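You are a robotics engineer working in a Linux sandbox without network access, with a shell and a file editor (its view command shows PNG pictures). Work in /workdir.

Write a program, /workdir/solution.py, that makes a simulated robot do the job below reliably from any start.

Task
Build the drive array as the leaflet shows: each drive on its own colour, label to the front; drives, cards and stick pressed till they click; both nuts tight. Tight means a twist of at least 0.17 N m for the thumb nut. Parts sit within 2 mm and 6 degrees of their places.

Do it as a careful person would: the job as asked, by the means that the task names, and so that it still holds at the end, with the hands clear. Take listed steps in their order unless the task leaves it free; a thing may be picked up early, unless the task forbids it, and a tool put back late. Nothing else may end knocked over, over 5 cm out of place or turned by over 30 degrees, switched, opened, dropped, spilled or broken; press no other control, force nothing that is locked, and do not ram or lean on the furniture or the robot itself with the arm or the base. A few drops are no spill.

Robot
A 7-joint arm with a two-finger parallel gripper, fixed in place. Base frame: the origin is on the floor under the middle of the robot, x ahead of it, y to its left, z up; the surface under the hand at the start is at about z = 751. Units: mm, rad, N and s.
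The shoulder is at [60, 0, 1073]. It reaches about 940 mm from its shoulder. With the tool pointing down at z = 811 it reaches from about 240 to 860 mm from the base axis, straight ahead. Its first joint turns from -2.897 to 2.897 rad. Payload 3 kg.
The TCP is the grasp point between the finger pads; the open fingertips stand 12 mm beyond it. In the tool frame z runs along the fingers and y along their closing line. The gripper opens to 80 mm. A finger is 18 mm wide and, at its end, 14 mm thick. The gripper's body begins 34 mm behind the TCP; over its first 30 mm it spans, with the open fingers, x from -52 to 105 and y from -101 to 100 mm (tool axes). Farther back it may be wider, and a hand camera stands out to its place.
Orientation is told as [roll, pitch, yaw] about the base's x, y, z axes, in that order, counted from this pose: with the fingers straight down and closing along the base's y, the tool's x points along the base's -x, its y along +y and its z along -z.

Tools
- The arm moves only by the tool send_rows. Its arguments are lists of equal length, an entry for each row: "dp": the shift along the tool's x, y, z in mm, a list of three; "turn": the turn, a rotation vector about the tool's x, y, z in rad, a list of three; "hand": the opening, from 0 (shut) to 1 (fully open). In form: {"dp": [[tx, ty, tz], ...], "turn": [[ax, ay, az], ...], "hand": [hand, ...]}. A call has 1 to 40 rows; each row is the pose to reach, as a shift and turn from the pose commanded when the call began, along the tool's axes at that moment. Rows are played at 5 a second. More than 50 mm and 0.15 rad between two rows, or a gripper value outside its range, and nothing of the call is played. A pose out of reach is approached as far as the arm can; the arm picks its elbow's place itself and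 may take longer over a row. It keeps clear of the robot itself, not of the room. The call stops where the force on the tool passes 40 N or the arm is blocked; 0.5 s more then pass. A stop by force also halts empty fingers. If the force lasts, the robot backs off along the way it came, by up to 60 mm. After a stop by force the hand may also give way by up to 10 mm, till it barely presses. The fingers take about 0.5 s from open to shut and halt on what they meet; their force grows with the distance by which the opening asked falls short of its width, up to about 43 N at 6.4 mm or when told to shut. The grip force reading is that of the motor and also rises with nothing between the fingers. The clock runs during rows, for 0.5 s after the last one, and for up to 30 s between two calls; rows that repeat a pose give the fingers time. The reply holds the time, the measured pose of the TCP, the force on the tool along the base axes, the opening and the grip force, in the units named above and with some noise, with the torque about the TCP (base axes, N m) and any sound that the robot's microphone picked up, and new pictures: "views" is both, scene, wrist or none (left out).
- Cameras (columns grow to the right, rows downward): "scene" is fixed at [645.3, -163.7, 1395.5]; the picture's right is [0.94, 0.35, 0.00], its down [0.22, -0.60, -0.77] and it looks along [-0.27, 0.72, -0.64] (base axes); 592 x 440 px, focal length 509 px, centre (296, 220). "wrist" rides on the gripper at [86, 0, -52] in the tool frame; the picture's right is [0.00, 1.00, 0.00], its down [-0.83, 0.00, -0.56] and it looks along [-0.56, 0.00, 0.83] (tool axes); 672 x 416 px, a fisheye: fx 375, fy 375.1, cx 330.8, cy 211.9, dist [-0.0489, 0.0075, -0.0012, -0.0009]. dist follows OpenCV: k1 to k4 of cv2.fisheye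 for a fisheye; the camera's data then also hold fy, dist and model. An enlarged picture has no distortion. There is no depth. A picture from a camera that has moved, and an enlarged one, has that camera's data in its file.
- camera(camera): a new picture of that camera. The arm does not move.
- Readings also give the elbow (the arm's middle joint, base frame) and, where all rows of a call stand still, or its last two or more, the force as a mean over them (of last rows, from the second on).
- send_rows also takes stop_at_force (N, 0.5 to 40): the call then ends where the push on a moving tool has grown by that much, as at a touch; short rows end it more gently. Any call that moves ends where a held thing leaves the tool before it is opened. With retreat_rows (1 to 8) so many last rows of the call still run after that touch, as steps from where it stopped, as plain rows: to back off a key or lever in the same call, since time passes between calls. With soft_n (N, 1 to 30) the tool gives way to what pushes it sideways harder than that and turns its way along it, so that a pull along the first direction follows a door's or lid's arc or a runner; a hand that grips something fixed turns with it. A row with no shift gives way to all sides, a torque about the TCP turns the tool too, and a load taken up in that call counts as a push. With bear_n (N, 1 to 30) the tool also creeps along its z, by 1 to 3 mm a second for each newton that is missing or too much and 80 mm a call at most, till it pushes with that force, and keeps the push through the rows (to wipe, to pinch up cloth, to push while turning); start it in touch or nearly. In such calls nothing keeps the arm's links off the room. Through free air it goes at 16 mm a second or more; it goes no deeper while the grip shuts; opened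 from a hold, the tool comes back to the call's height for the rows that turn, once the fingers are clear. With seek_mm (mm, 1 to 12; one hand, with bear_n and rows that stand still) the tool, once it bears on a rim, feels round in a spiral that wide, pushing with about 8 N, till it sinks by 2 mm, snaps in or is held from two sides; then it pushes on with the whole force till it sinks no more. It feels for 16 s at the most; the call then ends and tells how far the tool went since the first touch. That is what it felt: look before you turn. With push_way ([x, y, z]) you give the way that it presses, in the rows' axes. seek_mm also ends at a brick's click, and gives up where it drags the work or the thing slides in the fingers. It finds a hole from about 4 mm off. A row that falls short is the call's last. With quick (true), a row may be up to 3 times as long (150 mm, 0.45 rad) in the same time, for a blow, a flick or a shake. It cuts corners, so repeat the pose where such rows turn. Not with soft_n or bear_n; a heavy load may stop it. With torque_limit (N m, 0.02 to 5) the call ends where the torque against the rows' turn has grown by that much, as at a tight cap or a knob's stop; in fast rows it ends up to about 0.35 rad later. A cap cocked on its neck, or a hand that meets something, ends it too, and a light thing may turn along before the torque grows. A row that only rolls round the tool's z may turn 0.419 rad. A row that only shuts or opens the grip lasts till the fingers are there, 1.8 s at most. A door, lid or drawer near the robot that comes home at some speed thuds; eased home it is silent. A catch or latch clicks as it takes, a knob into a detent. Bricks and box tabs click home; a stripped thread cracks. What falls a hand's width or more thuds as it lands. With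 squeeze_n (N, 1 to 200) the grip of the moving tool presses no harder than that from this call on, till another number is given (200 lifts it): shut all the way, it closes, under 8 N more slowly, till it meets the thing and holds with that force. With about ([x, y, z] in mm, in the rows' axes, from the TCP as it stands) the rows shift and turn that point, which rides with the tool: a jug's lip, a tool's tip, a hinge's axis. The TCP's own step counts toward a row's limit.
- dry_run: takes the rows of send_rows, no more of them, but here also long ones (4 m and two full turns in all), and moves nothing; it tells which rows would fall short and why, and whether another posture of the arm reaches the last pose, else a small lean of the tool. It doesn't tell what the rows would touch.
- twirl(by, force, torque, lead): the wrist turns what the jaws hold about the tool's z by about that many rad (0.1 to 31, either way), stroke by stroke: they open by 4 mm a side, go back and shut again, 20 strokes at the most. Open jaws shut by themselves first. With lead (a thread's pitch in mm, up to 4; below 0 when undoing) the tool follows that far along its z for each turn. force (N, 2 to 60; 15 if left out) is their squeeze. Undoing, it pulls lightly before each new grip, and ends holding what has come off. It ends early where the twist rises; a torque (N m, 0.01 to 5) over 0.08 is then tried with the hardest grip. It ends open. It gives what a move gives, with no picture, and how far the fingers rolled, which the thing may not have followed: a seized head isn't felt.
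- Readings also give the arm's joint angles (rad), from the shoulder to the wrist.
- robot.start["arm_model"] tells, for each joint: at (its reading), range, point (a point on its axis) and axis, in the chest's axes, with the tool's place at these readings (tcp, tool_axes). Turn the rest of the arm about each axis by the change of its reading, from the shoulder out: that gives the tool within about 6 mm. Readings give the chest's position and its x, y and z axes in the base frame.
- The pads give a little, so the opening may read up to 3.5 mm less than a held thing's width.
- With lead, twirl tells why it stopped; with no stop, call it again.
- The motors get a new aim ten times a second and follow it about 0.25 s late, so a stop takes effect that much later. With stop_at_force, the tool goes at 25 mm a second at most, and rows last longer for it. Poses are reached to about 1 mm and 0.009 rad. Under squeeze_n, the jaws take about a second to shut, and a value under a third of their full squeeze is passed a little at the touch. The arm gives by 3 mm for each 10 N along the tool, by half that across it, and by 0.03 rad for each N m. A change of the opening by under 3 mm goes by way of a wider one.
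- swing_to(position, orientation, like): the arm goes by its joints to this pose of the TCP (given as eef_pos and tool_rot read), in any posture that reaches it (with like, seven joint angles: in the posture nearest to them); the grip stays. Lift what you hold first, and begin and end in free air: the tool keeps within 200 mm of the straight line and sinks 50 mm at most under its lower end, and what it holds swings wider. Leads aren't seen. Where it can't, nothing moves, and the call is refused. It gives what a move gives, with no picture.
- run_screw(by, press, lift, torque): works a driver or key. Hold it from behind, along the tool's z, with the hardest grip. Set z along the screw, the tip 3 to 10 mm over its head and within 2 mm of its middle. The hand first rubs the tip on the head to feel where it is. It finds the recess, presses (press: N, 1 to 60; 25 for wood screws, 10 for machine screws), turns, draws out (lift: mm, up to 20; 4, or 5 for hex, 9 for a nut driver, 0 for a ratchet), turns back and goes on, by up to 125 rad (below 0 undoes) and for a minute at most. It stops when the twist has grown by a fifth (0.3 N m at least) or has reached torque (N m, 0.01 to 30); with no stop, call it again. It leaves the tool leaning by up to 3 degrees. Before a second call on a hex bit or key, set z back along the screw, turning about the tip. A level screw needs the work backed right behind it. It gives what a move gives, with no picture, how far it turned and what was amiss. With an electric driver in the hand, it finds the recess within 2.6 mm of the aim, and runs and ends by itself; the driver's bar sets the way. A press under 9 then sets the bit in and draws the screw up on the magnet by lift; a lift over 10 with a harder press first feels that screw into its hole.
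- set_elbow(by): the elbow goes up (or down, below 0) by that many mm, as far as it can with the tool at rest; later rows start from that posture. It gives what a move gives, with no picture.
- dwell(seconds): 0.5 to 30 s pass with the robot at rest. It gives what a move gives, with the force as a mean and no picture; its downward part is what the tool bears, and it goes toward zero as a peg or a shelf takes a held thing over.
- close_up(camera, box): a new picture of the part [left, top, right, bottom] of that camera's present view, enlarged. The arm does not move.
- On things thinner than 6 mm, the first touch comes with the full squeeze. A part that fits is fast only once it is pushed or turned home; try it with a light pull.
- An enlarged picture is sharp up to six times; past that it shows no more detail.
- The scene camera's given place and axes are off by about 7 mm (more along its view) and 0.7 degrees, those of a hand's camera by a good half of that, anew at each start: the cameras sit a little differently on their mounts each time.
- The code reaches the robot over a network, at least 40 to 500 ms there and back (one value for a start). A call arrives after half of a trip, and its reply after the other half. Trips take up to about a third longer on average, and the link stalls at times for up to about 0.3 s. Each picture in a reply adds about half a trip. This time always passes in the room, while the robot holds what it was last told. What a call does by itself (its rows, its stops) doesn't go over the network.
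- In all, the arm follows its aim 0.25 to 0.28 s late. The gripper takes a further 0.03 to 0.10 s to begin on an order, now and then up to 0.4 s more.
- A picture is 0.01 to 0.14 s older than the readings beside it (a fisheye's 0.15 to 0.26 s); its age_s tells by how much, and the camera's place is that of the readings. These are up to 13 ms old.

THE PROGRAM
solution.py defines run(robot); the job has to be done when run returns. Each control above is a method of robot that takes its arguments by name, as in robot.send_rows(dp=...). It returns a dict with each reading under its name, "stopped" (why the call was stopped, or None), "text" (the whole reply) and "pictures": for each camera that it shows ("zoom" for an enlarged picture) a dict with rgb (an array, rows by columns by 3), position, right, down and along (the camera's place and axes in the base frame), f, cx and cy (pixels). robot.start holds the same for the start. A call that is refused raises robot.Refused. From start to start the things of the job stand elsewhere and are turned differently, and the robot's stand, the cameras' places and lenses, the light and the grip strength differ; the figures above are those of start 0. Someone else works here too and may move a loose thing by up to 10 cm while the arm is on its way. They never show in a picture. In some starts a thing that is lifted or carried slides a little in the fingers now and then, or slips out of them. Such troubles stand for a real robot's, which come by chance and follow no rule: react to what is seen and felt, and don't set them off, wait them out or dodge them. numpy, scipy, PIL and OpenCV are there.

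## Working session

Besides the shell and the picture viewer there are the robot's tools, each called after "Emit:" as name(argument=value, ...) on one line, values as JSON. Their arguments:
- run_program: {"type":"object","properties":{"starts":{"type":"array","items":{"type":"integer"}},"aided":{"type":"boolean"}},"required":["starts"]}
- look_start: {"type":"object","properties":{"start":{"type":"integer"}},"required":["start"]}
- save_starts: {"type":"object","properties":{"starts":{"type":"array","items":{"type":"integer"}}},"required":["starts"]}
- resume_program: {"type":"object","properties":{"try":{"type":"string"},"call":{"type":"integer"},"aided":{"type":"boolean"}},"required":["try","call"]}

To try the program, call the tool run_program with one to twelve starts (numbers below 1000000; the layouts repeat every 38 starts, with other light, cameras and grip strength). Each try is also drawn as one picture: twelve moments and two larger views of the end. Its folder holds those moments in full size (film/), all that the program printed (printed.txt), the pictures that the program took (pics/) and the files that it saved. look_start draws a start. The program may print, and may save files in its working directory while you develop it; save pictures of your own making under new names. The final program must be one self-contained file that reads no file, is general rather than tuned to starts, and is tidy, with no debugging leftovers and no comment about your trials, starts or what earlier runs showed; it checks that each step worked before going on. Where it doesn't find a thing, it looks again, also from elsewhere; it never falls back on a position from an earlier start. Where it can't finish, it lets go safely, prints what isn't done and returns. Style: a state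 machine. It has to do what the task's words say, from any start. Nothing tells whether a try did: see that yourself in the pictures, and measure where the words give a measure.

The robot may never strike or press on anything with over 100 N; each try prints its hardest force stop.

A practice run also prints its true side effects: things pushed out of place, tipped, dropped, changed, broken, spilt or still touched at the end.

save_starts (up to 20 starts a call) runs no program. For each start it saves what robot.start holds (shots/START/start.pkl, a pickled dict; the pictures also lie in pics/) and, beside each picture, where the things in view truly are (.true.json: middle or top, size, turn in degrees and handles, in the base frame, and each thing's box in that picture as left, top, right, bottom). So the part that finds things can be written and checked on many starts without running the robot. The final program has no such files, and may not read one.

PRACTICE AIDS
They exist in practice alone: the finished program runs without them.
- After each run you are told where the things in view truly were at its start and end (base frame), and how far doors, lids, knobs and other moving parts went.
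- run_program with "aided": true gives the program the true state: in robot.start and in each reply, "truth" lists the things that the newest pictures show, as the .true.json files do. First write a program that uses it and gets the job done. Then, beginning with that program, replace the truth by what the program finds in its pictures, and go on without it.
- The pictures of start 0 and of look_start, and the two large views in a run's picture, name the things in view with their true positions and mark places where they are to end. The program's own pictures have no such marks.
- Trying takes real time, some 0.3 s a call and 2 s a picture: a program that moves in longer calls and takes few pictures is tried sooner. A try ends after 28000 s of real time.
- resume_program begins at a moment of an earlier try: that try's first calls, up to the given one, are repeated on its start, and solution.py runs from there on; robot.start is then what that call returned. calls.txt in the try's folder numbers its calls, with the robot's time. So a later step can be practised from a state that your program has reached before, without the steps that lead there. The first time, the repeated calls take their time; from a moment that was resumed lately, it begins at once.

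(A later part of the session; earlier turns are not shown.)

```bash
cd /workdir && cat src/55_parts.py src/50_room.py
```

```text
# ----------------------------------------------------------------------------- parts and grips

# A way to grip: across the part's x (axis 0) or y (axis 1), whose faces are `width` apart, `length`
# long and reach from `low` up to `top`; they lie `middle` off the part's origin.
Jaws = namedtuple('Jaws', 'axis width length low top cost middle', defaults=(0.0, 0.0))

# turns, flips: how many turns about z (0: any) and about x leave it the same; sides: on which it may
# come to lie; lifted: how high its holder keeps it; entry: how far it slides into its seat; early: how
# far above the seat it may be let go; click: whether it is pressed home; weight: in N.
Kind = namedtuple('Kind', 'turns flips sides lifted entry early click weight jaws')
KINDS = {
    'battery': Kind(2, 1, 'yxz', 0, 8, 4, False, 0.5, [Jaws(0, 17.8, 28, 2, 41.5), Jaws(1, 33.5, 12, 2, 41.5, 0.1)]),
    'memory': Kind(2, 1, 'x', 6, 5, 0, True, 0.1, [Jaws(0, 4, 64, 8, 29), Jaws(1, 68, 1.4, 8, 30, 0.5)]),
    'card': Kind(1, 1, 'xX', 6, 8, 4, True, 0.5, [Jaws(0, 1.6, 91.7, 10, 64)]),
    'filter': Kind(2, 4, 'x', 6, 10, 6, False, 0.2, [Jaws(0, 6, 59.7, 10, 60), Jaws(1, 59.7, 6, 10, 60, 0.1)]),
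    'stick': Kind(2, 1, 'yx', 6, 11, 4, True, 0.1, [Jaws(1, 8, 13, 14, 47), Jaws(0, 18, 3, 14, 47, 0.2)]),
    'fan': Kind(2, 4, 'x', 0, 10, 6, False, 0.8, [Jaws(1, 59.7, 24.8, 2, 60), Jaws(0, 24.8, 59.7, 2, 60, 0.2)]),
    'comb': Kind(1, 1, 'yYxXz', 0, 134, 28, False, 1.05, [Jaws(0, 20, 96, 2, 60, middle=2.3)]),
    'sleeve': Kind(0, 2, 'y', 0, 74, 16, False, 0.3, [Jaws(0, 15, 1, 2, 57)]),
    'drive': Kind(1, 1, 'y', 6, 54, 10, True, 1.1, [Jaws(0, 69.8, 9.2, 60, 110), Jaws(1, 9.6, 69.8, 60, 110, 0.2)]),
    'plate': Kind(2, 1, '', 0, 17, 0, False, 1.4, [Jaws(0, 14, 58, 4, 19.5)]),
    'nut': Kind(0, 1, 'yz', 0, 13, 0, False, 0.4, [Jaws(0, 24, 1, 10, 20)]),
}
ON_POSTS, SWAYING = ('comb', 'sleeve', 'plate', 'nut'), ('memory', 'drive')

# The quarter turns that bring the side along an axis (a capital: against it) down.
SIDES = {'x': (0, 1, 0), 'X': (0, -1, 0), 'y': (-1, 0, 0), 'Y': (1, 0, 0), 'z': (2, 0, 0)}

PAD, TIP = np.array([0.0, 0.0, 3.0]), np.array([0.0, 0.0, 12.0])
TIPS = rounded(18.4, 0, 12)
PAD_POINTS = np.array([(x, 0, z) for x in range(-8, 9, 2) for z in range(-5, 12, 2)])
LEANS = np.radians([0, 7, -7, 14, -14, 21, -21, 28, -28, 36, -36, 45, -45, 55, -55, 65, -65])

# hold: the tool's pose in the part's frame
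Grip = namedtuple('Grip', 'hold width cost')


@functools.lru_cache(None)
def hand_skin(opening):
    """Points on the fingers and on the near side of the gripper's body."""
    finger = FINGER_SKIN[::3] + [0, opening / 2, 0]
    return np.vstack([BODY_SKIN[BODY_SKIN[:, 2] > -70], finger, finger * [1, -1, 1]])


def hold_at(pad, across, approach):
    R = np.c_[np.cross(across, approach), across, approach]
    return frame(pad - R @ PAD, R)


def hand_fits(model, hold, width):
    """Whether the hand, holding the part like that, touches it with nothing but its pads."""
    pads = apply(hold, PAD_POINTS + [[(0, width / 2, 0)], [(0, -width / 2, 0)]])
    return (min(solid.gap(pads).min() for solid in model.solids) > -0.7
            and min(solid.gap(apply(hold, hand_skin(width + 6))).min() for solid in model.solids) > 1)


@functools.lru_cache(None)
def grips_of(kind):
    """All firm grips on an upright part; the cost grows with lean, leverage and a small or shallow hold."""
    grips = []
    for jaws in KINDS[kind].jaws:
        across = np.eye(3)[jaws.axis]
        along = np.cross(UP, across)
        reach = jaws.length / 2 - 4
        offsets = spaced(0, reach, 11) if reach > 2 else {'drive': [0, 3, 6.5], 'sleeve': [0, 3, 6.5, 8.5]}.get(kind, [0])
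        depths = [d for d in (24, 16, 8, 4.5, 1) if jaws.top - d > jaws.low]
        sides = (1, -1) if KINDS[kind].turns == 1 else (1,)
        for side, offset, lean, depth in itertools.product(sides, np.unique([offsets, np.negative(offsets)]),
                                                           LEANS, depths):
            hold = hold_at(across * jaws.middle + along * offset + UP * (jaws.top - depth),
                           side * across, rot(across * lean) @ -UP)
            pad = apply(hold, PAD_POINTS)
            on = (np.abs(pad @ along) < jaws.length / 2 + 0.6) & (pad[:, 2] > jaws.low) & (pad[:, 2] < jaws.top)
            share = on.mean() * 18 / min(max(jaws.length, 2), 18)
            if share > 0.3 and hand_fits(MODELS[kind], hold, jaws.width):
                leverage = abs(offset) / (12 if reach <= 2 else 40)
                slight = 2 * max(0.9 - share, 0) ** 2 + ((22 - depth) ** 2 - (22 - depths[0]) ** 2) / 250
                grips.append(Grip(hold, jaws.width, jaws.cost + 0.8 * abs(lean) + lean ** 2 + leverage + slight))
    return grips


@functools.lru_cache(None)
def grips_all_round(kind):
    """Grips on a fallen part; some take it with just the corner of the pads that comes down to the table."""
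    model, weight, grips = MODELS[kind], KINDS[kind].weight, []
    fine = PAD + np.array([(x, 0, z) for x, z in itertools.product(np.arange(-8.75, 9, 0.5), repeat=2)])
    ways = list(itertools.product(model.solids, range(3 if KINDS[kind].turns else 1), np.radians(np.arange(0, 360, 7.5))))
    if not KINDS[kind].turns:
        ways.append((disc(13, 0, model.height), 2, np.pi / 2))
    for solid, axis, angle in (way for way in ways if way[0].half[way[1]] < 36):
        width, inplane = 2 * solid.half[axis], [(axis + 1) % 3, (axis + 2) % 3]
        rounding = np.array([solid.corner, solid.corner, solid.bevel]) * (0.3 if axis == 2 else 1)
        face, corner = np.clip(solid.half - rounding, 1.5, solid.half), 9.2 * (abs(np.sin(angle)) + abs(np.cos(angle))) + 0.4
        across, approach = np.eye(3)[axis], np.zeros(3)
        approach[inplane] = np.cos(angle), np.sin(angle)
        places = [{*solid.middle[k] + spaced(-1, 1, 10 / face[k]) * max(face[k] - 5, 0),
                   *model.corners[:, k].max() - corner - np.arange(0, 5 if kind == 'nut' and k == 2 else 1, 1.5),
                   model.corners[:, k].min() + corner,
                   *(s.middle[k] + side * (s.half[k] + corner + 1) for s in model.solids if s is not solid for side in (1, -1))}
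                  for k in inplane]
        for place in itertools.product(*places):
            pad = solid.middle.copy()
            pad[inplane] = place
            holds = [hold_at(pad, side * across, approach) for side in (1, -1)]
            area = (np.abs(apply(holds[0], fine) - solid.middle) <= face + 0.1 * across).all(1).sum() / 4
            if area > 3 + 10 * (weight > 0.15):
                cost = 8 / np.sqrt(area) + weight * np.linalg.norm(pad - model.middle) / 60
                grips += [Grip(hold, width, cost) for hold in holds if hand_fits(model, hold, width)]
    return grips


@functools.lru_cache(None)
def presses_of(kind):
    """All ways to set the shut fingers' tips on the top of a kind of part."""
    model, presses = MODELS[kind], []
    top = max(model.solids, key=lambda solid: solid.middle[2] + solid.half[2])
    long = np.eye(3)[top.half[:2].argmax()]
    for yaw, lean, shift, offset in itertools.product(np.arange(24) * np.pi / 12, np.radians([0, 10, -10, 20, -20]),
                                                      (0, 5, -5), (0, 0.3, -0.3, 0.6, -0.6)):
        R = rot(UP * yaw) @ rot([0, lean, 0]) @ TOOL_DOWN
        touch = TIP + [9 * np.sign(-R[2, 0]) if lean else shift, 0, 0]
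        hold = frame(top.middle + (UP + offset * long) * top.half - R @ touch, R)
        seam = abs(R[:, 0] @ long) if top.half.min() < 3 else 0
        gap = min(solid.gap(apply(hold, hand_skin(0))).min() for solid in model.solids)
        if not (lean and shift) and seam < 0.9 and gap > -0.5:
            presses.append(Grip(hold, 0.0, 2 * abs(lean) + abs(shift) / 25 + 1.5 * abs(offset) + seam / 3))
    return presses


def turned_over(model, turn):
    """That turn about the middle of the box that holds the model."""
    middle = (model.corners.min(0) + model.corners.max(0)) / 2
    return frame(middle, rot(turn)) @ frame(-middle)


def resting(model, R):
    """The model's pose as it touches the table over the origin, turned like that."""
    corners = model.corners @ R.T
    return frame(-np.r_[(corners.min(0) + corners.max(0))[:2] / 2, corners[:, 2].min()], R)


def lying(model, side):
    return resting(model, rot(np.pi / 2 * np.array(SIDES[side])))


class Thing:
    """A part, with its step in the leaflet and the seats (in the chassis' frame) that it may take.

    rests: its poses on a bare table; strayed: whether it has been lost from sight, and so may have fallen;
    last: where it was seen before that; misses: the spots where it has been sought in vain since.
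    """

    def __init__(self, step, name, kind, colours, seats):
        self.step, self.name, self.kind, self.colours, self.seats = step, name, kind, colours, seats
        self.model, self.colour = MODELS[kind], next(filter(None, colours))
        self.turns, self.flips, sides, self.lifted, self.entry, self.early, self.click, self.weight, _ = KINDS[kind]
        self.rests = [np.eye(4)] * (kind not in ('card', 'memory')) + [lying(self.model, side) for side in sides]
        self.pose = self.seat = self.holder = self.last = None
        self.done, self.strayed, self.parked, self.facing, self.misses = False, False, 0, 0.0, []

    def lose(self):
        self.last, self.pose, self.strayed = self.last if self.pose is None else self.pose, None, True

    def alike(self, pose):
        """The poses, but for turns about its z, in which it is the same; the most upright one first."""
        turns = np.arange(self.flips) * 2 * np.pi / self.flips
        return sorted((pose @ turned_over(self.model, (a, 0, 0)) for a in turns), key=lambda T: -T[2, 2])

    def same_as(self, pose):
        """All poses in which it is the same; if it stands, only the upright ones."""
        return np.vstack([T @ self.twins for T in ([pose] if upright(pose) else self.alike(pose))])

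    def likely_rests(self):
        """Upright as it has stood; once it has strayed, also on its sides."""
        stood = [flat(z=self.lifted * (not self.parked))]
        return stood + [T for T in self.rests if self.strayed and not np.allclose(T, stood[0])]

    def regrips(self, pose):
        """How often the hand has to turn it, from that pose, till it stands."""
        level = any(abs(pose[2, jaws.axis]) < 0.5 for jaws in KINDS[self.kind].jaws)
        return 0 if upright(pose) else 1 if pose[2, 2] > -0.5 and (level or not self.turns) else 2

    @property
    def twins(self):
        """The turns about its z after which it is the same."""
        count = self.turns or 24
        return np.array([flat(yaw=2 * np.pi * k / count) for k in range(count)])

    def holder_at(self, pose):
        """(model, pose) of the plate and the slot that it stands in."""
        x, y = 2 * self.model.solids[0].half[:2]
        solids = [Solid(x + 50, y + 40, -self.lifted, 0), Solid(x + 6, y + 6, 0, 10)]
        return Model(solids), flat(*pose[:3, 3], yaw_of(pose))


def leaflet_parts():
    """The parts in the leaflet's order."""
    def posts(z):
        return [flat(-POST_X, 0, z), flat(POST_X, 0, z, np.pi)]

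    def drives(step, *colours):
        return [Thing(step, f'{c} drive', 'drive', [None, c], [flat(0, BAYS[c], 20)]) for c in colours]

    def pair(step, name, kind, colour, z):
        return [Thing(step, f'{n} {name}', kind, [colour], posts(BOARD + z)) for n in ('first', 'second')]

    return [Thing(2, 'purple battery', 'battery', ['purple'], [flat(-107.3, -37.6, BOARD)]),
            Thing(2, 'memory card', 'memory', ['teal'], [flat(-108, 24, BOARD)]),
            Thing(3, 'red controller card', 'card', ['crimson'], [flat(-72, 0, BOARD)]),
            Thing(4, 'dust filter', 'filter', ['white'], [flat(110.4, 14.5, BOARD)]),
            Thing(4, 'orange stick', 'stick', ['orange'], [flat(95, -48, BOARD)]),
            Thing(5, 'fan', 'fan', ['black'], [flat(79.5, 14.5, BOARD)]),
            *pair(6, 'comb', 'comb', 'white', 0), *pair(7, 'sleeve', 'sleeve', 'steel', 60),
            *drives(8, 'green', 'blue'), *drives(9, 'yellow', 'red'),
            Thing(10, 'top plate', 'plate', ['steel', 'black'], [flat(0, 0, BOARD + 117)]),
            *pair(11, 'thumb nut', 'nut', 'brass', 121)]


# start, end: the part's poses when the fingers have shut and when they open; openings: of the fingers
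# there; seated: whether the end is at its seat; turn: by which they turn it on the spot as they shut
Plan = namedtuple('Plan', 'cost grip start end openings seated turn', defaults=(0.0,))

# For each grip: the least cost of taking or leaving the part, and the pose, the opening and the turn for it.
Choice = namedtuple('Choice', 'cost pose opening turn')


def spun(pose, point, angle):
    """The pose turned about the plumb line through the point."""
    return flat(*point, angle) @ flat(*-point) @ pose


class Planner:
    """Chooses a grip that the hand has room for where a part is and where it goes."""
    TAKE, LEAVE, TURN = {14: 0, 9: 0.15, 5.5: 0.5}, {8: 0, 5.5: 0.15, 3.5: 0.5}, {60: 0, 45: 0, 30: 0}

    def __init__(self, room, obstacles, part, grips=None):
        self.room, self.obstacles, self.part = room, obstacles, part
        self.relief = Relief(room.mat, obstacles)
        self.grips = grips or (grips_of if upright(part.pose) else grips_all_round)(part.kind)
        self.holds = np.array([grip.hold for grip in self.grips])
        self.widths = np.array([grip.width for grip in self.grips])
        self.costs = np.array([grip.cost for grip in self.grips])

    def reach_costs(self, tools, rise):
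        """The cost of tool poses, and of the ways straight up from them, to the arm and at the walls."""
        lifted = np.stack([tools] * 3)
        lifted[..., 2, 3] += np.array([0, rise / 2, rise])[:, None]
        posture, gap = self.room.margin(lifted, hand_corners(self.widths.max() + 10))
        q = posture.joints
        cost = (3 * np.maximum(1.1 - q[..., 2], 0) + np.maximum(np.abs(q[..., 3]) - 0.6, 0)
                + 2 * np.maximum(0.45 - q[..., 4], 0) + 3 * np.maximum(0.1 - posture.slack, 0)
                + np.maximum(1 - gap / 25, 0) + np.maximum(1 - gap / 5, 0))
        return np.where((posture.slack > 0) & (gap > 0), cost, np.inf).max(0), posture.balls[0]

    def feasible(self, pose):
        """Which grips on the part at that pose point downward, close about level and keep above the table."""
        rows, floor = pose[2] @ self.holds, min(self.room.table, apply(pose, self.part.model.corners)[:, 2].min())
        body, tips = ((rows[:, :3] @ points.T).min(1) + rows[:, 3] - floor for points in (BODY_CORNERS, TIPS))
        return (rows[:, 2] < -0.2) & (np.abs(rows[:, 1]) < (0.2 if upright(pose) else 0.5)) & (body > 1.6) & (tips > 0.3)

    def choose(self, poses, spares, usable=True, surcharge=0.0, best=None, turn=0.0):
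        """The Choice among poses of the part, for the grips that are usable; spares: {mm of opening: cost}."""
< truncated lines 264-272 >
...        k, cost, balls = (v[cost + surcharge < best.cost[k]] for v in (k, cost + surcharge, balls))
            tools = pose @ self.holds[k]
            gap = self.relief.body_gap(tools, balls)
            k, tools, cost = (v[gap > 2.5] for v in (k, tools, cost + np.maximum(1 - gap / 10, 0)))
            for spare, extra in spares.items():
                opening = np.minimum(self.widths[k] + spare, 80)
                gap = self.relief.finger_gap(tools, opening)
                total = np.where(gap > 0.9, cost + extra + 1.5 * np.maximum(1 - gap / 4, 0), np.inf)
                better = total < best.cost[k]
                for field, value in zip(best, (total[better], pose, opening[better], turn)):
                    field[k[better]] = value
        return best

    def take(self, pose, usable=True):
        return self.choose(self.part.same_as(pose), self.TAKE, usable)

    def take_aslant(self, pose, take):
        """Betters the Choice by grips that turn the part on the spot as the fingers shut."""
        part, model = self.part, self.part.model
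        beside, surface = Planner(self.room, self.obstacles + [(model, pose)], part), skin(model.solids, 6)
        length = pose[:3, (np.ptp(model.corners, axis=0) * np.hypot(*pose[:2, :3])).argmax()]
        for way, offset in itertools.product((1, -1), (0, 22, -22) if model.radius > 40 else (0,)):
            pivot = apply(pose, model.middle) + offset * length
            for angle in np.radians(np.arange(10, 61 - abs(offset) / 2.2, 10)):
                turned = spun(pose, pivot, way * angle)
                if self.relief.gaps(shifted(turned, 3 * UP + self.room.off_wall(model, turned)), surface).min() < 1.5:
                    break
                for T in part.same_as(turned):
                    off = np.linalg.norm((apply(T, self.holds[:, :3] @ np.r_[PAD, 1]) - pivot)[:, :2], axis=1)
                    near = (off < 12.5) & self.feasible(T)
                    for spare in (1, 25, 45):
                        near[near] = self.relief.finger_gap(T @ self.holds[near], np.minimum(self.widths[near] + spare, 80)) > 0.9
                    for usable, extra in ((near & (off < 7), 0), (near, 3 * (model.radius < 40))):
                        beside.choose([T], self.TURN, usable, 2 + angle + abs(offset) / 30 + extra, take, way * angle)

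    def leave(self, seats, usable=True):
        """The Choice for leaving the part at one of the seats, or in its guide a little above it."""
        part, best = self.part, None
        for early in np.unique(np.minimum(np.arange(0, 30, 4), part.early)):
            surcharge = 0.3 * bool(early) + early / 18
            best = self.choose([raised(seat, early) for seat in seats], self.LEAVE, usable, surcharge, best)
        return best

    def join(self, take, leave, seated):
        total = self.costs + take.cost + leave.cost
        k = total.argmin()
        return Plan(total[k], self.grips[k], take.pose[k].copy(), leave.pose[k], (take.opening[k], leave.opening[k]),
                    seated, take.turn[k])

    def cheapest(self, costs, count=40):
        total = self.costs + costs
        return total <= min(np.sort(total)[:count][-1], 99)

    def free_spots(self):
        """Poses on the mat, in easy reach, with the most room round them."""
        points = apply(self.room.mat, lattice(range(-320, 241, 20), range(-120, 141, 20), 0))
        around = np.vstack([circle(d, 1) for d in (1, 60, 120, 170)])
        room = np.minimum(self.relief.gaps(np.eye(4), points[:, None] + around), 30)
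        awkward = np.abs(np.linalg.norm((points - self.room.chain.shoulder)[:, :2], axis=1) - 500)
        score = room.mean(1) - np.maximum(awkward - 60, 0) / 15 - 100 * (room[:, :32].min(1) < 28)
        spots = []
        while len(spots) < 3 and score.max() > -50:
            spots.append(flat(*points[score.argmax()]))
            score[np.linalg.norm(points - spots[-1][:3, 3], axis=1) < 90] = -100
        return spots

    def stands(self, rest, period=2 * np.pi):
        """The ways to set the part on a free spot in that rest."""
        yaws = np.arange(0, period - 0.01, np.pi / 6)
        return [spot @ flat(yaw=yaw) @ rest for spot in self.free_spots() for yaw in yaws]

    def to_rest(self, take):
        """The Plan to a free spot: upright if the grips allow, else such that the next grip can turn it further.

        If need be the part is let go a little aslant, and falls the rest of the way.
        """
        part, best = self.part, self.join(take, take._replace(cost=np.inf), False)
        for slant, rest in itertools.product((0, 0.2, -0.2), part.rests):
            toll, left = 4 * part.regrips(rest) + 10 * abs(slant), resting(part.model, rot([slant, 0, 0]) @ rest[:3, :3])
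            further = np.any([self.feasible(raised(T, self.room.table + 1)) for T in part.rests + part.seats
                              if part.regrips(T) < part.regrips(rest)], axis=0)
            usable = self.cheapest(np.where(self.feasible(raised(left, self.room.table)), take.cost, np.inf), 200)
            for pose in self.stands(left) if usable.any() and best.cost > toll else ():
                plan = self.join(take, self.choose([pose], self.TAKE, usable), False)
                cost = plan.cost + toll
                if cost < best.cost and not upright(rest):
                    cost += min((self.costs + self.take(pose @ inverse(left) @ rest, further).cost).min(), 50)
                if cost < best.cost:
                    best = plan._replace(cost=cost)
        return best

    def plan(self, pose, seats):
        """The cheapest Plan: to a seat, or to a free spot from where another grip takes it there."""
        part, take = self.part, self.take(pose)
        leave = self.leave(seats, upright(pose) | np.isfinite(take.cost))
        best = self.join(take, leave, True)
        if (self.costs + take.cost).min() > (2.5 if part.kind == 'comb' else 5) and not (part.lifted and upright(pose)):
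            self.take_aslant(pose, take)
        if not upright(pose):
            parked = self.to_rest(take)
            return best if best.cost + 4 < parked.cost + 2 * part.parked or parked.cost > 50 else parked
        detour = 1.5 + 2 * bool(part.holder) + 2 * part.parked
        least = (self.costs + take.cost).min() + (self.costs + leave.cost).min() + self.costs.min() + detour
        if best.cost > least and upright(part.rests[0]):
            first, second = self.cheapest(take.cost), self.cheapest(leave.cost)
            for stand in self.stands(part.rests[0], 2 * np.pi / len(part.twins)):
                poses = stand @ part.twins
                there = self.join(take, self.choose(poses, self.TAKE, first), False)
                if there.cost < best.cost:
                    cost = there.cost + self.join(self.choose(poses, self.TAKE, second), leave, True).cost + detour
                    if cost < best.cost:
                        best = there._replace(cost=cost)
        return best

    def onward(self, seats):
        """The Plan for the part as it is held: to one of the seats if that can be, else to a free spot."""
        held = Choice(np.zeros(1), np.eye(4)[None], np.full(1, 80.0), np.zeros(1))
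        plan = self.join(held, self.leave(seats), True)
        return plan if np.isfinite(plan.cost) else self.to_rest(held)

# ----------------------------------------------------------------------------- room for the hand

def skin(solids, step):
    """Points on the outer faces of some blocks."""
    faces = []
    for solid in solids:
        grid = np.array(list(itertools.product(*[spaced(-h, h, step) for h in solid.half])))
        faces.append(grid[(np.abs(grid) > solid.half - 1e-6).any(1)] + solid.middle)
    points = np.vstack(faces)
    probes = points[:, None] + 0.5 * np.vstack([np.eye(3), -np.eye(3)])
    return points[(np.min([solid.gap(probes) for solid in solids], axis=0) > 0.1).any(1)]


BODY = [Solid(39, 202, -46, -34), Solid(48, 204, -64, -46), Solid(56, 206, -80, -64), Solid(64, 208, -126, -80),
        Solid(25, 32, -81, -45, -40), Solid(31, 27, -79, -45, 91), Solid(50, 14, -98, -68, 56),
        Solid(70, 68, -152, -113, 0, -58)]
BODY_SKIN, FINGER_SKIN = skin(BODY, 6), skin(finger_solids(0, [1]), 3)
BODY_CORNERS = np.vstack([s.vertices() for s in BODY])


def hand_corners(opening=80.0):
    return np.vstack([BODY_CORNERS, Solid(18.6, opening + 28, -6, 12).vertices()])


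HAND_CORNERS = hand_corners()


class Relief:
    """For each height, how far a spot on the table is from the nearest thing that stands higher."""
    CELL, SIZE = 0.5, MAT + 200

    def __init__(self, mat, obstacles):
        self.back = inverse(mat @ flat(*-self.SIZE / 2))
        shapes = [apply(self.back @ pose, solid.vertices()) for model, pose in obstacles for solid in model.solids]
        tops = np.array([2 * np.ceil(shape[:, 2].max() / 2 - 0.1) for shape in shapes])
        self.tops = np.unique(tops)
        free = np.ones(np.int32(self.SIZE[::-1] / self.CELL), np.uint8)
        self.layers = np.full((len(self.tops) + 1, *free.shape), 255, np.uint8)
        for level in reversed(range(len(self.tops))):
            for k in np.flatnonzero(tops == self.tops[level]):
                cv2.fillConvexPoly(free, cv2.convexHull(np.int32(shapes[k][:, :2] / self.CELL * 8)), 0, shift=3)
            self.layers[level] = cv2.convertScaleAbs(cv2.distanceTransform(free, cv2.DIST_L2, 5), alpha=4 * self.CELL)

    def gaps(self, tools, points):
        """For each tool pose, the gaps beside points that are given in its axes."""
        p = placed(np.float32(self.back @ tools), np.float32(points))
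        column, row = (np.clip(np.int32(p[..., k] / self.CELL + 0.5), 0, self.layers.shape[2 - k] - 1) for k in (0, 1))
        return self.layers[np.searchsorted(self.tops, p[..., 2] - 1.5), row, column] / np.float32(4) * (p[..., 2] > 0.3)

    def finger_gap(self, tools, openings):
        sides = [tools @ frame(R=np.diag([1, side, 1])) for side in (1, -1)]
        for side in sides:
            side[..., :3, 3] += side[..., :3, 1] * np.reshape(openings, (-1, 1)) / 2
        return np.min([self.gaps(side, FINGER_SKIN).min(-1) for side in sides], axis=0)

    def body_gap(self, tools, balls):
        above = placed(self.back @ tools, BODY_CORNERS)[..., 2].min(-1)
        gap = np.minimum(self.gaps(tools, BODY_SKIN).min(-1), above + 1)
        for sink, girth in ((1.0, 0.6), (0.8, 0.85), (0.5, 1.0)):
            beside = self.gaps(np.eye(4), balls - sink * Chain.RADII[:, None] * UP) - girth * Chain.RADII
            gap = np.minimum(gap, np.where(beside < 0, 0, 60).min(-1))
        return gap


class Room:
    """The mat (x to the wall at its left end, y to the robot), and the ways above it."""
    ABOVE_ALL = POST_TOP + 27

    def __init__(self, chain, mat):
        self.chain, self.mat = chain, mat
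        self.leaflet, self.wall = mat @ flat(20, -MAT[1] / 2 - 25), MAT[0] / 2 + 22

    @property
    def table(self):
        return self.mat[2, 3]

    def wall_gap(self, points):
        """Distance from the wall beside the mat and from the leaflet that leans behind it."""
        p = apply(inverse(self.leaflet), points)
        beyond = np.maximum(p @ LEAFLET_UP - LEAFLET[1], p[..., 0] - LEAFLET[0] / 2) - 8
        leaflet = np.maximum(p @ np.cross(LEAFLET_UP, (1, 0, 0)) - 3, beyond)
        return np.minimum(self.wall - apply(inverse(self.mat), points)[..., 0], leaflet)

    def allow_for(self, model, pose):
        """The wall cannot be nearer than a thing that leans on it."""
        reach = apply(inverse(self.mat) @ pose, model.corners)[:, 0].max()
        self.wall = np.clip(reach - 1, self.wall, MAT[0] / 2 + 25)

    def off_wall(self, model, pose):
        """The shift that takes a thing clear of the wall."""
        return -self.mat[:3, 0] * max(0.0, 4 - self.wall_gap(apply(pose, model.corners)).min())

    def margin(self, tools, outline=HAND_CORNERS):
        """The arm's posture for tool poses, and its distance from wall and leaflet."""
        posture = self.chain.solve(tools)
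        gap = np.minimum((self.wall_gap(posture.balls) - self.chain.RADII).min(-1),
                         self.wall_gap(placed(tools, outline)).min(-1))
        return posture, gap

    def too_low(self, tools, outline):
        return self.table + self.ABOVE_ALL - placed(tools, outline)[..., 2].min(-1)

    def aloft(self, tool, outline=HAND_CORNERS):
        """The pose raised till the hand and its load are above everything on the table."""
        return raised(tool, max(0.0, self.too_low(tool, outline)))

    def legs(self, start, goal, outline, depth=3):
        """Stops on the way between two poses aloft, so that no swing sinks; and all poses passed."""
        passed = self.chain.sweep(*(self.chain.solve(T).joints for T in (start, goal)))
        dips = self.too_low(np.array(passed), outline)
        if dips.max() < 8 or depth == 0:
            return [goal], passed
        stop = raised(passed[dips.argmax()], dips.max() + 10)
        first, second = self.legs(start, stop, outline, depth - 1), self.legs(stop, goal, outline, depth - 1)
        return first[0] + second[0], first[1] + second[1]

    def route(self, start, goal, outline):
        """Stops between two poses aloft, by a detour where the wall asks for it."""
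        middle = self.chain.solve(frame(self.mat[:3, 3] + UP * 330, TOOL_DOWN)).joints
        ways = [[start, goal]]
        for share in (0.4, 1.0):
            a, b = (self.aloft(self.chain.tool(np.r_[(q + share * (middle - q))[:5], q[5]]), outline)
                    for q in self.chain.solve(np.array([start, goal])).joints)
            ways += [[start, a, goal], [start, b, goal], [start, a, b, goal]]
        best, best_gap = None, -np.inf
        for way in ways:
            stops, passed = (sum(lists, []) for lists in zip(*[self.legs(a, b, outline) for a, b in zip(way, way[1:])]))
            gaps = self.margin(np.array(passed), outline)[1]
            gap = min(gaps.min() - min(gaps[0], gaps[-1], 30) + 1, 0)
            if gap > best_gap:
                best, best_gap = stops, gap
            if gap == 0:
                break
        return best

    def viewpoints(self, target, distances, spare=30):
        """Free tool poses above everything from which the hand camera looks at the target."""
        out = unit((target - self.chain.shoulder) * [1, 1, 0])
        turns = [rot(np.cross(out, UP) * lean) @ rot(UP * yaw) @ rot([0, pitch, 0]) @ TOOL_DOWN
                 for lean in (0, 0.3) for pitch in (0, 0.3, 0.6) for yaw in np.arange(24) * np.pi / 12]
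        tools = np.array([[frame(target - R @ (CAMERA_PLACE + d * CAMERA_AXES[2]), R) for d in distances] for R in turns])
        posture, gap = self.margin(tools)
        free = (posture.slack > 0.05) & (gap > spare) & (self.too_low(tools, HAND_CORNERS) < 0)
        nearest = free & (free.cumsum(1) == 1)
        return tools[nearest], posture.joints[nearest]
```

```bash
cd /workdir && cat src/60_sight.py
```

```text
# ----------------------------------------------------------------------------- what is where

def levelled(pose, z):
    return flat(*pose[:2, 3], z, yaw_of(pose))


def padded(model, pose, margin):
    corners = apply(pose, model.corners)
    return corners + margin * unit(corners - corners.mean(0))


def gap_between(model, A, B):
    """How far the corners of a model move, at most, from one pose to the other."""
    return np.linalg.norm(apply(A, model.corners) - apply(B, model.corners), axis=1).max()


# The face that tells how a part is turned: its normal, and points on it.
FACES = {
    'card': (np.array([1.0, 0, 0]), np.array([(0.9, y, z) for y in range(-12, 13, 3) for z in range(27, 43, 3)])),
    'drive': (np.array([0, -1.0, 0]),
              np.array([(x, -4.7, z) for x in (-24, -21, -18, -5, 0, 5, 18, 21, 24) for z in range(80, 93, 3)])),
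}


def face_vote(kind, shades, seen):
    """From 1 if the points show a card's plain red side or a drive's label, to -1 for heat sink or hub."""
    if kind == 'card':
        return np.clip((np.median(shades[seen, 0]) - 0.42) / 0.3, -1, 1)
    hub = np.abs(FACES[kind][1][:, 0]) < 10
    if min(seen[hub].mean(), seen[~hub].mean()) < 0.4:
        return 0.0
    return np.clip((0.38 - np.median(shades[seen & hub, 2]) + np.median(shades[seen & ~hub, 2])) / 0.3, -1, 1)


# pose: of a part in the tool's axes; sure: whether both cameras show it so; slid: whether it is clearly not as it was
Held = namedtuple('Held', 'pose sure slid')


class Scene:
    """Where the mat, the chassis and the parts are, and the looks that tell it.

    pictures: the last wide ones; sights, marks: the pictures and the fits that calibrate the scene camera.
    """
    SCENE_DOUBT = [6, 6, 6, 10, 10, 10] + [0.02] * 6

    def __init__(self, arm):
        self.arm, self.eyes, self.parts = arm, Eyes(arm), leaflet_parts()
        self.room = self.chassis = None
        self.pictures, self.sights, self.marks, self.surveys = [], [], [], 0

    def others(self, part=None):
        """(model, pose) of the chassis and of all parts in sight but this one."""
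        return [(MODELS['chassis'], self.chassis)] + [(p.model, p.pose) for p in self.parts
                                                      if p is not part and p.pose is not None]

    def obstacles(self, part=None):
        return self.others(part) + [p.holder for p in self.parts if p.holder]

    def free_seats(self, part):
        taken = [p.seat for p in self.parts if p.done and p.kind == part.kind]
        return [self.chassis @ seat @ twin for seat in part.seats
                if all(distance(seat, T) > 5 for T in taken) for twin in part.twins]

    def planner(self, part, grips=None):
        return Planner(self.room, self.obstacles(part), part, grips)

    def free_height(self, part, tool, opening, least):
        """How far above that pose the hand has room all round, and at least that far."""
        relief = Relief(self.room.mat, self.obstacles(part))
        heights = least + np.arange(0, 160, 5.0)
        tools = np.array([raised(tool, h) for h in heights])
        gaps = np.minimum(relief.finger_gap(tools, opening), relief.gaps(tools, BODY_SKIN).min(-1))
        return heights[np.argmax(np.r_[gaps[:-1] > 6, True])]

    def cost_of_order(self, first, second):
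        """What the two parts of a step cost the planner if they are set in in this order."""
        seats = self.free_seats(first)
        plan = self.planner(first).plan(first.pose, seats)
        seat = min(seats, key=lambda T: gap_between(first.model, T, plan.end))
        obstacles = [(model, seat if pose is first.pose else pose) for model, pose in self.obstacles(second)]
        seats = [T for T in self.free_seats(second) if distance(T, seat) > 5]
        return min(plan.cost, 99) + min(Planner(self.room, obstacles, second).plan(second.pose, seats).cost, 50)

    # ------------------------------------------------------------------------- getting about

    def rise(self, outline=HAND_CORNERS):
        """Straight up, till the hand and its load are above everything."""
        top = self.room.aloft(self.arm.aim, outline)
        if distance(self.arm.aim, top) > 4 and not self.arm.feel(top, 8, 15):
            raise Trouble(f'the hand was stopped as it rose ({self.arm.stopped})', 'recover')

    def travel(self, goal, outline=HAND_CORNERS):
        """Straight up, across above everything, and straight down; a drifted elbow is righted high up."""
        arm, room = self.arm, self.room
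        self.rise(outline)
        if abs(arm.joints[2]) > 0.4 and arm.feel(raised(arm.aim, 80), 8, 15):
            arm.swing(arm.aim)
        over = room.aloft(goal, outline)
        if not (all(arm.swing(stop) for stop in room.route(arm.aim, over, outline))
                and (distance(over, goal) < 0.5 or arm.feel(goal, 5, 15))):
            raise Trouble(f'the arm was stopped on its way ({arm.stopped})', 'recover')

    def look_from(self, target, distances, cost):
        """Goes to the viewpoint for which cost(tools, joints, lines of sight) is least."""
        tools, joints = self.room.viewpoints(target, distances)
        if not len(tools):
            tools, joints = self.room.viewpoints(target, range(200, 600, 40), 10)
        if not len(tools):
            raise Trouble('the hand camera cannot be brought over it', 'search')
        now = self.arm.chain.solve(self.arm.aim).joints
        effort = 0.08 * np.abs(joints - now).max(1) + 0.15 * np.abs(joints[:, 3]) + (tools[:, 2, 3] - TABLE) / 1000
        self.travel(tools[np.argmin(cost(tools, joints, tools[:, :3, :3] @ CAMERA_AXES[2]) + effort)])

    def wide_picture(self):
        picture = self.eyes.picture('wrist')
        balance(picture, apply(self.room.mat, lattice(range(-380, 381, 20), range(-170, 171, 20), 0)))
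        self.eyes.casts['wrist'] = picture.cast
        return picture

    def close_picture(self, part, pose, margin=8, camera='wrist'):
        return self.eyes.picture(camera, padded(part.model, pose, margin))

    def side_look(self, part, merit, next_tool, margin=15):
        """A close picture of a part, from where merit(camera) is high and the next tool pose is near."""
        following = self.arm.chain.solve(next_tool).joints
        self.look_from(apply(part.pose, UP * 0.7 * part.model.height), (190, 230, 270, 310), lambda tools, joints, _: (
            0.15 * np.abs(joints - following).max(1) - [merit(self.eyes.lens('wrist', T)) for T in tools]))
        return self.close_picture(part, part.pose, margin)

    def look_at(self, part, next_tool):
        """A close picture whose edges fix the part's place on the table well in every direction."""
        model, others, floor = part.model, self.others(part), self.floor(part.pose)

        def merit(lens):
            edges = Edges(lens, model, part.pose, 0, others, floor)
            J = slopes(edges, part.pose, free_basis(model, part.pose[:3, :3])[:2], model.middle)
            return 0.7 * np.log(np.linalg.eigvalsh(J.T * edges.weight @ J)[0] + 0.3)

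        return self.side_look(part, merit, next_tool)

    # ------------------------------------------------------------------------- chassis, mat and cameras

    def orient(self, pictures):
        """Finds the chassis and the mat roughly, in a picture of each camera."""
        views = [Overview([p], flat(450, 0, TABLE), (900, 1500), 5) for p in pictures.values()]
        score, self.chassis = max((view.find(chassis_template())[0] for view in views), key=lambda found: found[0])
        for camera, picture in pictures.items():
            balance(picture, apply(self.chassis, ring(rounded(310, 190, 0), 10)[0]))
            self.eyes.casts[camera] = picture.cast
        view = Overview(list(pictures.values()), flat(*self.chassis[:3, 3]), (1300, 1300), 10)
        mat = view.find(mat_template())[0][1]
        self.room = Room(self.arm.chain, mat @ flat(yaw=np.pi * (mat[:2, 1] @ mat[:2, 3] > 0)))
        return score > 0.11

    def seek_chassis(self, picture, pose, size):
        """Fits the chassis in a picture, within a patch of that size round the pose."""
        model = MODELS['chassis']
        if size:
            pose = Overview([picture], pose, (size, size), 3).find(chassis_template())[0][1]
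        return fit([picture], model, pose, free_basis(model), [14, 14, 8, 10], [4, 4, 4, 4, 2, 2], UP * 20)

    def calibrate_hand_camera(self):
        """Looks at the chassis from all round, to learn its place and how the camera sits."""
        pictures, fits = [], []
        for k, roll in enumerate(np.linspace(1.6, -3.1, 8)):
            self.look_from(apply(self.chassis, UP * 20), (230, 270, 310, 350), lambda tools, joints, sights: (
                np.abs(joints[:, 5] - roll) + 2 * np.abs(np.arccos(-tools[:, 2, 2]) - 0.6 * (k % 2))))
            pictures.append(self.eyes.picture('wrist', apply(self.chassis, rounded(260, 140, 20))))
            fits.append(self.seek_chassis(pictures[-1], self.chassis, 0 if k else 420))
            if fits[-1].quality < 0.4:
                return False
            self.chassis = levelled(fits[-1].pose, TABLE)
        for _ in range(3):
            self.eyes.mounts['wrist'], self.chassis, misfit = calibrate(
                [(p, MODELS['chassis']) for p in pictures], levelled(self.chassis, self.chassis[2, 3]), fits,
                [4, 4, 4, 10, 10, 10, 20, 20, 20, 20, 0.15, 0.15])
            if misfit < 0.22:
                break
            fits = [self.seek_chassis(picture, self.chassis, 0) for picture in pictures]
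        return misfit < 0.35

    def calibrate_scene_camera(self):
        """Learns how the scene camera sits: roughly from the chassis, then from all that has been found."""
        model = MODELS['chassis']
        self.eyes.mounts['scene'] = np.zeros(6)
        pictures = [self.eyes.picture('scene', padded(model, self.chassis, 10))]
        found = self.seek_chassis(pictures[0], self.chassis, 360)
        if found.quality < 0.4:
            return False
        self.eyes.mounts['scene'] = calibrate([(pictures[0], model)], self.chassis, [found], self.SCENE_DOUBT)[0]
        self.marks = [fit(pictures, Group([(model, self.chassis)]), np.eye(4), free_basis(model)[:2], [], [1, 1])]
        for kinds in (('drive',), ('card', 'filter', 'stick', 'memory')):
            members = [(p.model, p.pose) for p in self.parts if p.kind in kinds and p.pose is not None]
            if members:
                group = Group(members)
                pictures.append(self.eyes.picture('scene', padded(group, np.eye(4), 10)))
                self.marks.append(fit(pictures[-1:], group, np.eye(4), free_basis(group)[:2], [7, 7], [3, 3],
                                      floor=self.room.table + 18))
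        self.sights = [(picture, Group(self.others())) for picture in pictures]
        self.eyes.mounts['scene'] = calibrate(self.sights, np.eye(4), self.marks, self.SCENE_DOUBT)[0]
        return True

    def refine_scene_camera(self, part, held, pictures):
        """Learns more of the scene camera from a part aloft, if the hand camera shows that it has not slid."""
        near, far = pictures
        kept = fit([near], part.model, near.carrier @ held, free_basis(part.model), [], [0.3] * 6)
        if kept.quality > 0.8 and evidence(kept) > 4:
            group = Group([(part.model, kept.pose)])
            found = fit([far], group, np.eye(4), np.c_[far.axes[:2], np.zeros((2, 3))], [4, 4], [3, 3])
            if found.quality > 0.7 and evidence(found) > 8 and found.spread.max() < 0.3:
                self.sights.append((far, group))
                self.marks.append(found)
                self.eyes.mounts['scene'] = calibrate(self.sights, np.eye(4), self.marks, self.SCENE_DOUBT)[0]

    def refit_chassis(self, pictures, about=np.zeros(3), load=()):
        """Corrects the chassis' place, most exactly about a point on it; tells whether it was seen.

        It is sought with all that is built on it, where it was and where its template shows it;
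        its own edges then set it right, if enough of them show.
        """
        model, basis = MODELS['chassis'], free_basis(MODELS['chassis'])[:3]
        whole = Group([(model, np.eye(4))] + [(p.model, p.seat) for p in self.parts if p.done])
        loose = [(p.model, p.pose) for p in self.parts if not p.done and p.pose is not None] + list(load)
        view = Overview(pictures, self.chassis @ flat(yaw=-0.7), (500, 500), 3)
        shown = view.find(chassis_template()._replace(period=1.4))[0][1]
        still, *moved = (fit(pictures, whole, pose, basis, limits, [1, 1, 0.5], about, loose)
                         for pose, limits in ((self.chassis, []), (self.chassis, [3, 3, 2]), (shown, [6, 6, 4])))
        found = max([still] + [f for f in moved if f.quality > still.quality + 0.04 and evidence(f, 0.45) > 10],
                    key=lambda f: f.quality)
        if found.quality < 0.52:
            return False
        self.move_chassis(found.pose)
        bare = fit(pictures, model, self.chassis, basis, [], [0.5, 0.5, 0.25], about, self.others()[1:] + list(load))
        if evidence(bare) > 15:
            self.move_chassis(bare.pose)
        return True

    def check_chassis(self, about, load):
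        """Refits the chassis from where the hand is, with the scene camera too if the hand camera shows little."""
        corners = apply(self.chassis, rounded(250, 132, 20))
        near = self.eyes.picture('wrist', corners)
        plenty = len(Edges(near, MODELS['chassis'], self.chassis, 0, self.others()[1:] + load).points) > 60
        if plenty and self.refit_chassis([near], about, load):
            return True
        far = self.eyes.picture('scene', corners)
        return self.refit_chassis([near, far], about, load) or self.refit_chassis([far], about, load)

    def move_chassis(self, pose):
        self.chassis = pose
        for part in self.parts:
            if part.done:
                part.pose = pose @ part.seat

    def measure_mat(self):
        room, model = self.room, MODELS['mat']
        rough = Overview(self.pictures, room.mat, (940, 520), 4).find(mat_template())[0][1]
        rough = levelled(rough @ flat(yaw=np.pi * (rough[:3, 0] @ room.mat[:3, 0] < 0)), self.chassis[2, 3])
        self.room = Room(room.chain, fit(self.pictures, model, rough, free_basis(model)[:3], [5, 5, 3], [3, 3, 3]).pose)

    def measure_leaflet(self):
        model = MODELS['leaflet']
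        found = fit(self.pictures + [self.eyes.picture('scene')], model, self.room.mat @ flat(-60, -260),
                    free_basis(model)[:3], [60, 30, 30], [30, 20, 20], np.zeros(3))
        if found.quality > 0.35:
            self.room.leaflet = found.pose

    # ------------------------------------------------------------------------- the parts

    def sweep(self):
        """Takes wide pictures all over the mat, each time from other places."""
        mat, side = self.room.mat, (-1) ** self.surveys
        self.pictures = []
        for x, y in ((-300, 0), (-160, 90), (-100, -90), (50, 90), (150, -90), (290, 90), (330, -90)):
            self.look_from(apply(mat, (x + 25 * (self.surveys % 3), side * y, 0)), (320, 360), lambda tools, _, sights: (
                np.arccos(np.clip(-sights[:, 2], -1, 1)) + 0.5 * np.abs(tools[:, :3, 1] @ mat[:3, 1])))
            self.pictures.append(self.wide_picture())
        self.surveys += 1

    def take_stock(self):
        """Brings the places of all loose parts up to date with the wide pictures."""
        for part in self.parts:
            if not part.done and part.pose is not None and self.fit_loose(part, self.pictures, part.pose, 2).quality < 0.45:
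                part.lose()
        self.detect([p for p in self.parts if p.pose is None])

    def in_holder(self, pose):
        return upright(pose) and pose[2, 3] > self.room.table + 3

    def floor(self, pose):
        """How much of a part's foot is out of sight: little on the table, more in a holder."""
        return 11 if self.in_holder(pose) else 1 if upright(pose) else -1

    def fit_loose(self, part, pictures, pose, reach):
        """Fits a part that rests on the table or in its holder, or else leans in some way."""
        model, others, floor = part.model, self.others(part), self.floor(pose)
        basis, lean = free_basis(model, pose[:3, :3]), 1.5 if floor > 1 else 0.4
        limits = [reach, reach, min(reach, 3)] if part.turns or not upright(pose) else [reach, reach]
        found = fit(pictures, model, pose, basis, limits, [2, 2, 2, 0.3, lean, lean], others=others, floor=floor)
        top = UP * model.height if upright(pose) else model.middle
        overhang = apply(inverse(self.room.mat), found.pose[:3, 3])[0] - TABLE_END
        if upright(pose) and overhang > 2:
            turn = found.pose[:3, :3].T @ self.room.mat[:3, 1] * overhang / model.height
            leaning = found.pose @ frame(top, rot(turn)) @ frame(-top)
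            return fit(pictures, model, leaning, basis, [2, 2], [1, 1, 1, 0.3, 0.7, 0.7], top, others, floor)
        if 0.25 < found.quality < 0.7:
            tipped = fit(pictures, model, found.pose, basis[[4, 5, 3, 0, 1, 2]], [5, 5, 2], [2, 2, 1, 1, 1, 1],
                         top, others, floor)
            if tipped.quality > found.quality + 0.15:
                return tipped
        return found

    def open_to(self, part, points):
        """Which points lie on the table, and not where the part has been sought in vain."""
        x, y, _ = np.moveaxis(apply(inverse(self.room.mat), points), -1, 0)
        allowed = (np.abs(x) < MAT[0] / 2 + 25) & (y > -MAT[1] / 2 - 60) & (y < MAT[1] / 2 + 25)
        for miss in part.misses:
            allowed &= np.linalg.norm((points - miss)[..., :2], axis=-1) > 25
        return allowed & (self.room.wall_gap(points) > 0)

    def beside(self, points, things):
        """Which points lie neither under nor over the (model, pose) pairs."""
        return np.all([solid.gap(apply(inverse(pose), points * [1, 1, 0] + UP * apply(pose, solid.middle))) > 5
                       for model, pose in things for solid in model.solids[:2]], axis=0)

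    def detect(self, parts):
        """Looks for the parts in the wide pictures, as they rest on the table, the most distinct ones first."""
        view = Overview(self.pictures, self.room.mat, MAT + 120, 1.6)
        points = apply(self.room.mat, view.grid)
        for part in sorted(parts, key=lambda p: p.colour in ('white', 'black', 'steel')):
            allowed, best = self.open_to(part, points) & self.beside(points, self.others(part)), 0.06
            for rest in part.likely_rests():
                period = 2 * np.pi if part.kind == 'comb' or not upright(rest) else np.pi if part.turns else 1e-3
                for score, spot in view.find(part_template(part.model, part.colours, rest, period), 4, allowed=allowed):
                    found = self.fit_loose(part, self.pictures, spot @ rest, 3)
                    if found.quality > 0.45 and score * found.quality ** 2 > best:
                        best, part.pose = score * found.quality ** 2, found.pose
            if part.pose is not None:
                part.facing = 0.0
                self.settle_facing(part, self.pictures)
                if self.in_holder(part.pose) and part.holder is None:
                    part.holder = part.holder_at(part.pose)

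    def guess(self, part):
        """Puts a lost part where the wide pictures show a patch of its colour that nothing else accounts for."""
        view, best = Overview(self.pictures, self.room.mat, MAT + 120, 3), 0.0
        width = part.model.solids[part.colours.index(part.colour)].half.mean() / view.step
        same = [(p.model, p.pose) for p in self.parts if p.colour == part.colour and p.pose is not None]
        for z in (4, 12, 20, 28, 36, 48, 70, 100, 135):
            points, like = apply(self.room.mat, view.grid + UP * z), view.colour_map(z, part.colour)
            score = cv2.GaussianBlur(like, (0, 0), 0.5 * width) - cv2.GaussianBlur(like, (0, 0), 2 * width)
            score *= self.open_to(part, points) & self.beside(points, same)
            if z > 40:
                score *= ~self.beside(points, self.others(part))
            if part.last is not None:
                score /= 1 + (np.linalg.norm((points - part.last[:3, 3])[..., :2], axis=-1) / 300) ** 2
            if score.max() > best:
                best, part.pose = score.max(), frame(points.reshape(-1, 3)[score.argmax()] - part.model.middle)

    def study(self, part):
        """Looks at a part from three sides, to tell how it lies and which way round."""
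        pictures, model, others = [], part.model, self.others(part)
        middle = apply(part.pose, model.middle)

        def merit(lens):
            way = unit(lens.eye - middle)
            apart = min([np.linalg.norm(way - unit(p.eye - middle)) for p in pictures] + [1.0])
            return 2 * apart - way[2] + 2 * lens.shows(apply(part.pose, model.corners), others).mean()

        def settled(pose):
            basis = free_basis(model, pose[:3, :3])
            return refit(pictures, fit(pictures, model, pose, basis, [], [1.5] * 6, others=others), model, basis, others=others)

        while len(pictures) < 3:
            pictures.append(self.side_look(part, merit, self.arm.aim, 40))
        best = max(map(settled, [part.pose, *Hunt(pictures, part, self.room.table).find(middle, 8)]), key=evidence)
        turned = [settled(best.pose @ turned_over(model, turn)) for turn in np.pi * np.eye(3)]
        best = max([best] + turned, key=lambda f: evidence(f) + 4 * upright(f.pose))
        if best.quality < 0.55:
            part.pose, part.misses = None, part.misses + [middle]
            raise Trouble('it is not where it was sought', 'search')
        part.pose, part.strayed, part.facing, part.misses = part.alike(best.pose)[0], False, 0.0, []
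        self.settle_facing(part, pictures)

    def settle_facing(self, part, pictures):
        """Adds up what tells how a card or drive is turned, and turns its pose round if need be."""
        if part.kind not in FACES:
            return
        (normal, points), others = FACES[part.kind], self.others(part)
        for (sign, pose), picture in itertools.product(((1, part.pose), (-1, part.pose @ flat(yaw=np.pi))), pictures):
            world = apply(pose, points)
            seen = picture.shows(world, others)
            slant = unit(picture.eye - world.mean(0)) @ pose[:3, :3] @ normal
            if slant > 0.2 and seen.mean() > 0.4:
                shades = shade(sample(picture.rgb, picture.project(world))) - picture.cast
                part.facing += sign * min(slant / 0.35, 1) * face_vote(part.kind, shades, seen)
        if part.facing < 0:
            part.pose, part.facing = part.pose @ flat(yaw=np.pi), -part.facing

    def look_at_face(self, part, slant):
        (normal, points), others = FACES[part.kind], self.others(part)
        probes = np.vstack([apply(part.pose @ flat(yaw=yaw), points[::4]) for yaw in (0, np.pi)])

        def merit(lens):
            return 2 * lens.shows(probes, others).mean() - 3 * abs(abs(lens.axes[2] @ part.pose[:3, :3] @ normal) - slant)

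        self.settle_facing(part, [self.side_look(part, merit, self.arm.aim)])

    def showing_pose(self, part, held, tool, outline):
        """The tool pose, raised, turned and shifted so that the scene camera sees the held part from its side."""
        room, pivot = self.room, apply(tool @ held, part.model.middle)
        spots = [pivot] + [p for p in pivot + circle(240, 0)[::2]
                           if (np.abs(apply(inverse(room.mat), p)[:2]) < MAT / 2 - 60).all()]
        best, best_score = room.aloft(tool, outline), -np.inf
        for spot, angle in itertools.product(spots, np.radians(range(-90, 91, 15))):
            turned = room.aloft(shifted(spun(tool, pivot, angle), spot - pivot), outline)
            effort = 0.06 * abs(angle) + 0.04 * bool(angle) + 0.15 * (spot is not pivot)
            posture, gap = room.margin(turned, outline)
            if posture.slack > 0 and gap > (20 if effort else 0) and 0.75 - effort > best_score:
                lens, pose = self.eyes.lens('scene', turned), turned @ held
                points = apply(pose, part.model.seen_edges(apply(inverse(pose), lens.eye))[0])
                slant = abs(unit(lens.eye - turned[:3, 3]) @ turned[:3, 1])
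                score = lens.shows(points).mean() * (0.25 + min(slant, 0.5)) - effort
                if score > best_score:
                    best, best_score = turned, score
        return best

    def held_pictures(self, part, held):
        corners = np.vstack([padded(part.model, raised(self.arm.pose @ held, -slide), 8) for slide in (0, 20)])
        return [self.eyes.picture(camera, corners) for camera in ('wrist', 'scene')]

    def fit_held(self, part, held, pictures, pivots):
        """How the part is Held; it is sought where it was, and where it may have slid or pivoted to."""
        model, tool, pad = part.model, pictures[0].carrier, apply(inverse(held), PAD)
        across, none = held[1, :3], np.zeros(3)
        down = unit(np.cross(across, np.cross(across, (tool @ held)[2, :3])))
        along, turn = np.cross(across, down), 1 / np.linalg.norm(model.corners - pad, axis=1).max()
        basis = np.array([np.r_[down, none], np.r_[along, none], np.r_[none, across * turn],
                          np.r_[across, none], np.r_[none, along * turn], np.r_[none, down * turn]])
        starts = [(slide, 0, pivot / turn) for slide in range(0, 29, 7) for pivot in pivots]
        starts += [(0, shift, 0) for shift in (8, -8, 16, -16) if any(pivots)]
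        tries = [(none, [], 0.5), (none, [1.5] * 3, 1)] + [(np.array(start), [4] * 3, 1) for start in starts]
        kept, near, *far = (fit(pictures, model, twisted(tool @ held, basis[:3], start, pad), basis, limits,
                                [doubt] * 3 + [0.4, 0.3, 0.3], pad, self.others(part)) for start, limits, doubt in tries)
        found = max(far, key=lambda f: f.quality)
        if found.quality < 0.75 and any(pivots):
            found = refit(pictures, found, model, basis, pad, self.others(part))
        if found.quality < max(near.quality + 0.15, 0.55):
            found = near
        slid = (kept.quality < min(found.quality - 0.2, 0.5) and evidence(found) > 10
                and gap_between(model, found.pose, tool @ held) > 1.8)
        views = sum(len(e.points) > 12 for e in found.edges)
        return Held(inverse(tool) @ found.pose, found.quality > 0.6 and views == 2, slid)

    def fit_seated(self, part, seat, heights):
        """Fits of a part over its seat, one near each of the heights."""
        corners = np.vstack([padded(part.model, raised(seat, h), 8) for h in heights])
        pictures = [self.eyes.picture(camera, corners) for camera in ('wrist', 'scene')]
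        basis = free_basis(part.model)[[3, 0, 1, 2, 4, 5]]
        return [fit(pictures, part.model, raised(seat, h), basis, [1.5], [1, 0.5, 0.5, 0.5, 0.7, 0.7],
                    others=self.others(part), floor=min(part.entry, 12) * (part.kind != 'nut')) for h in heights]
```

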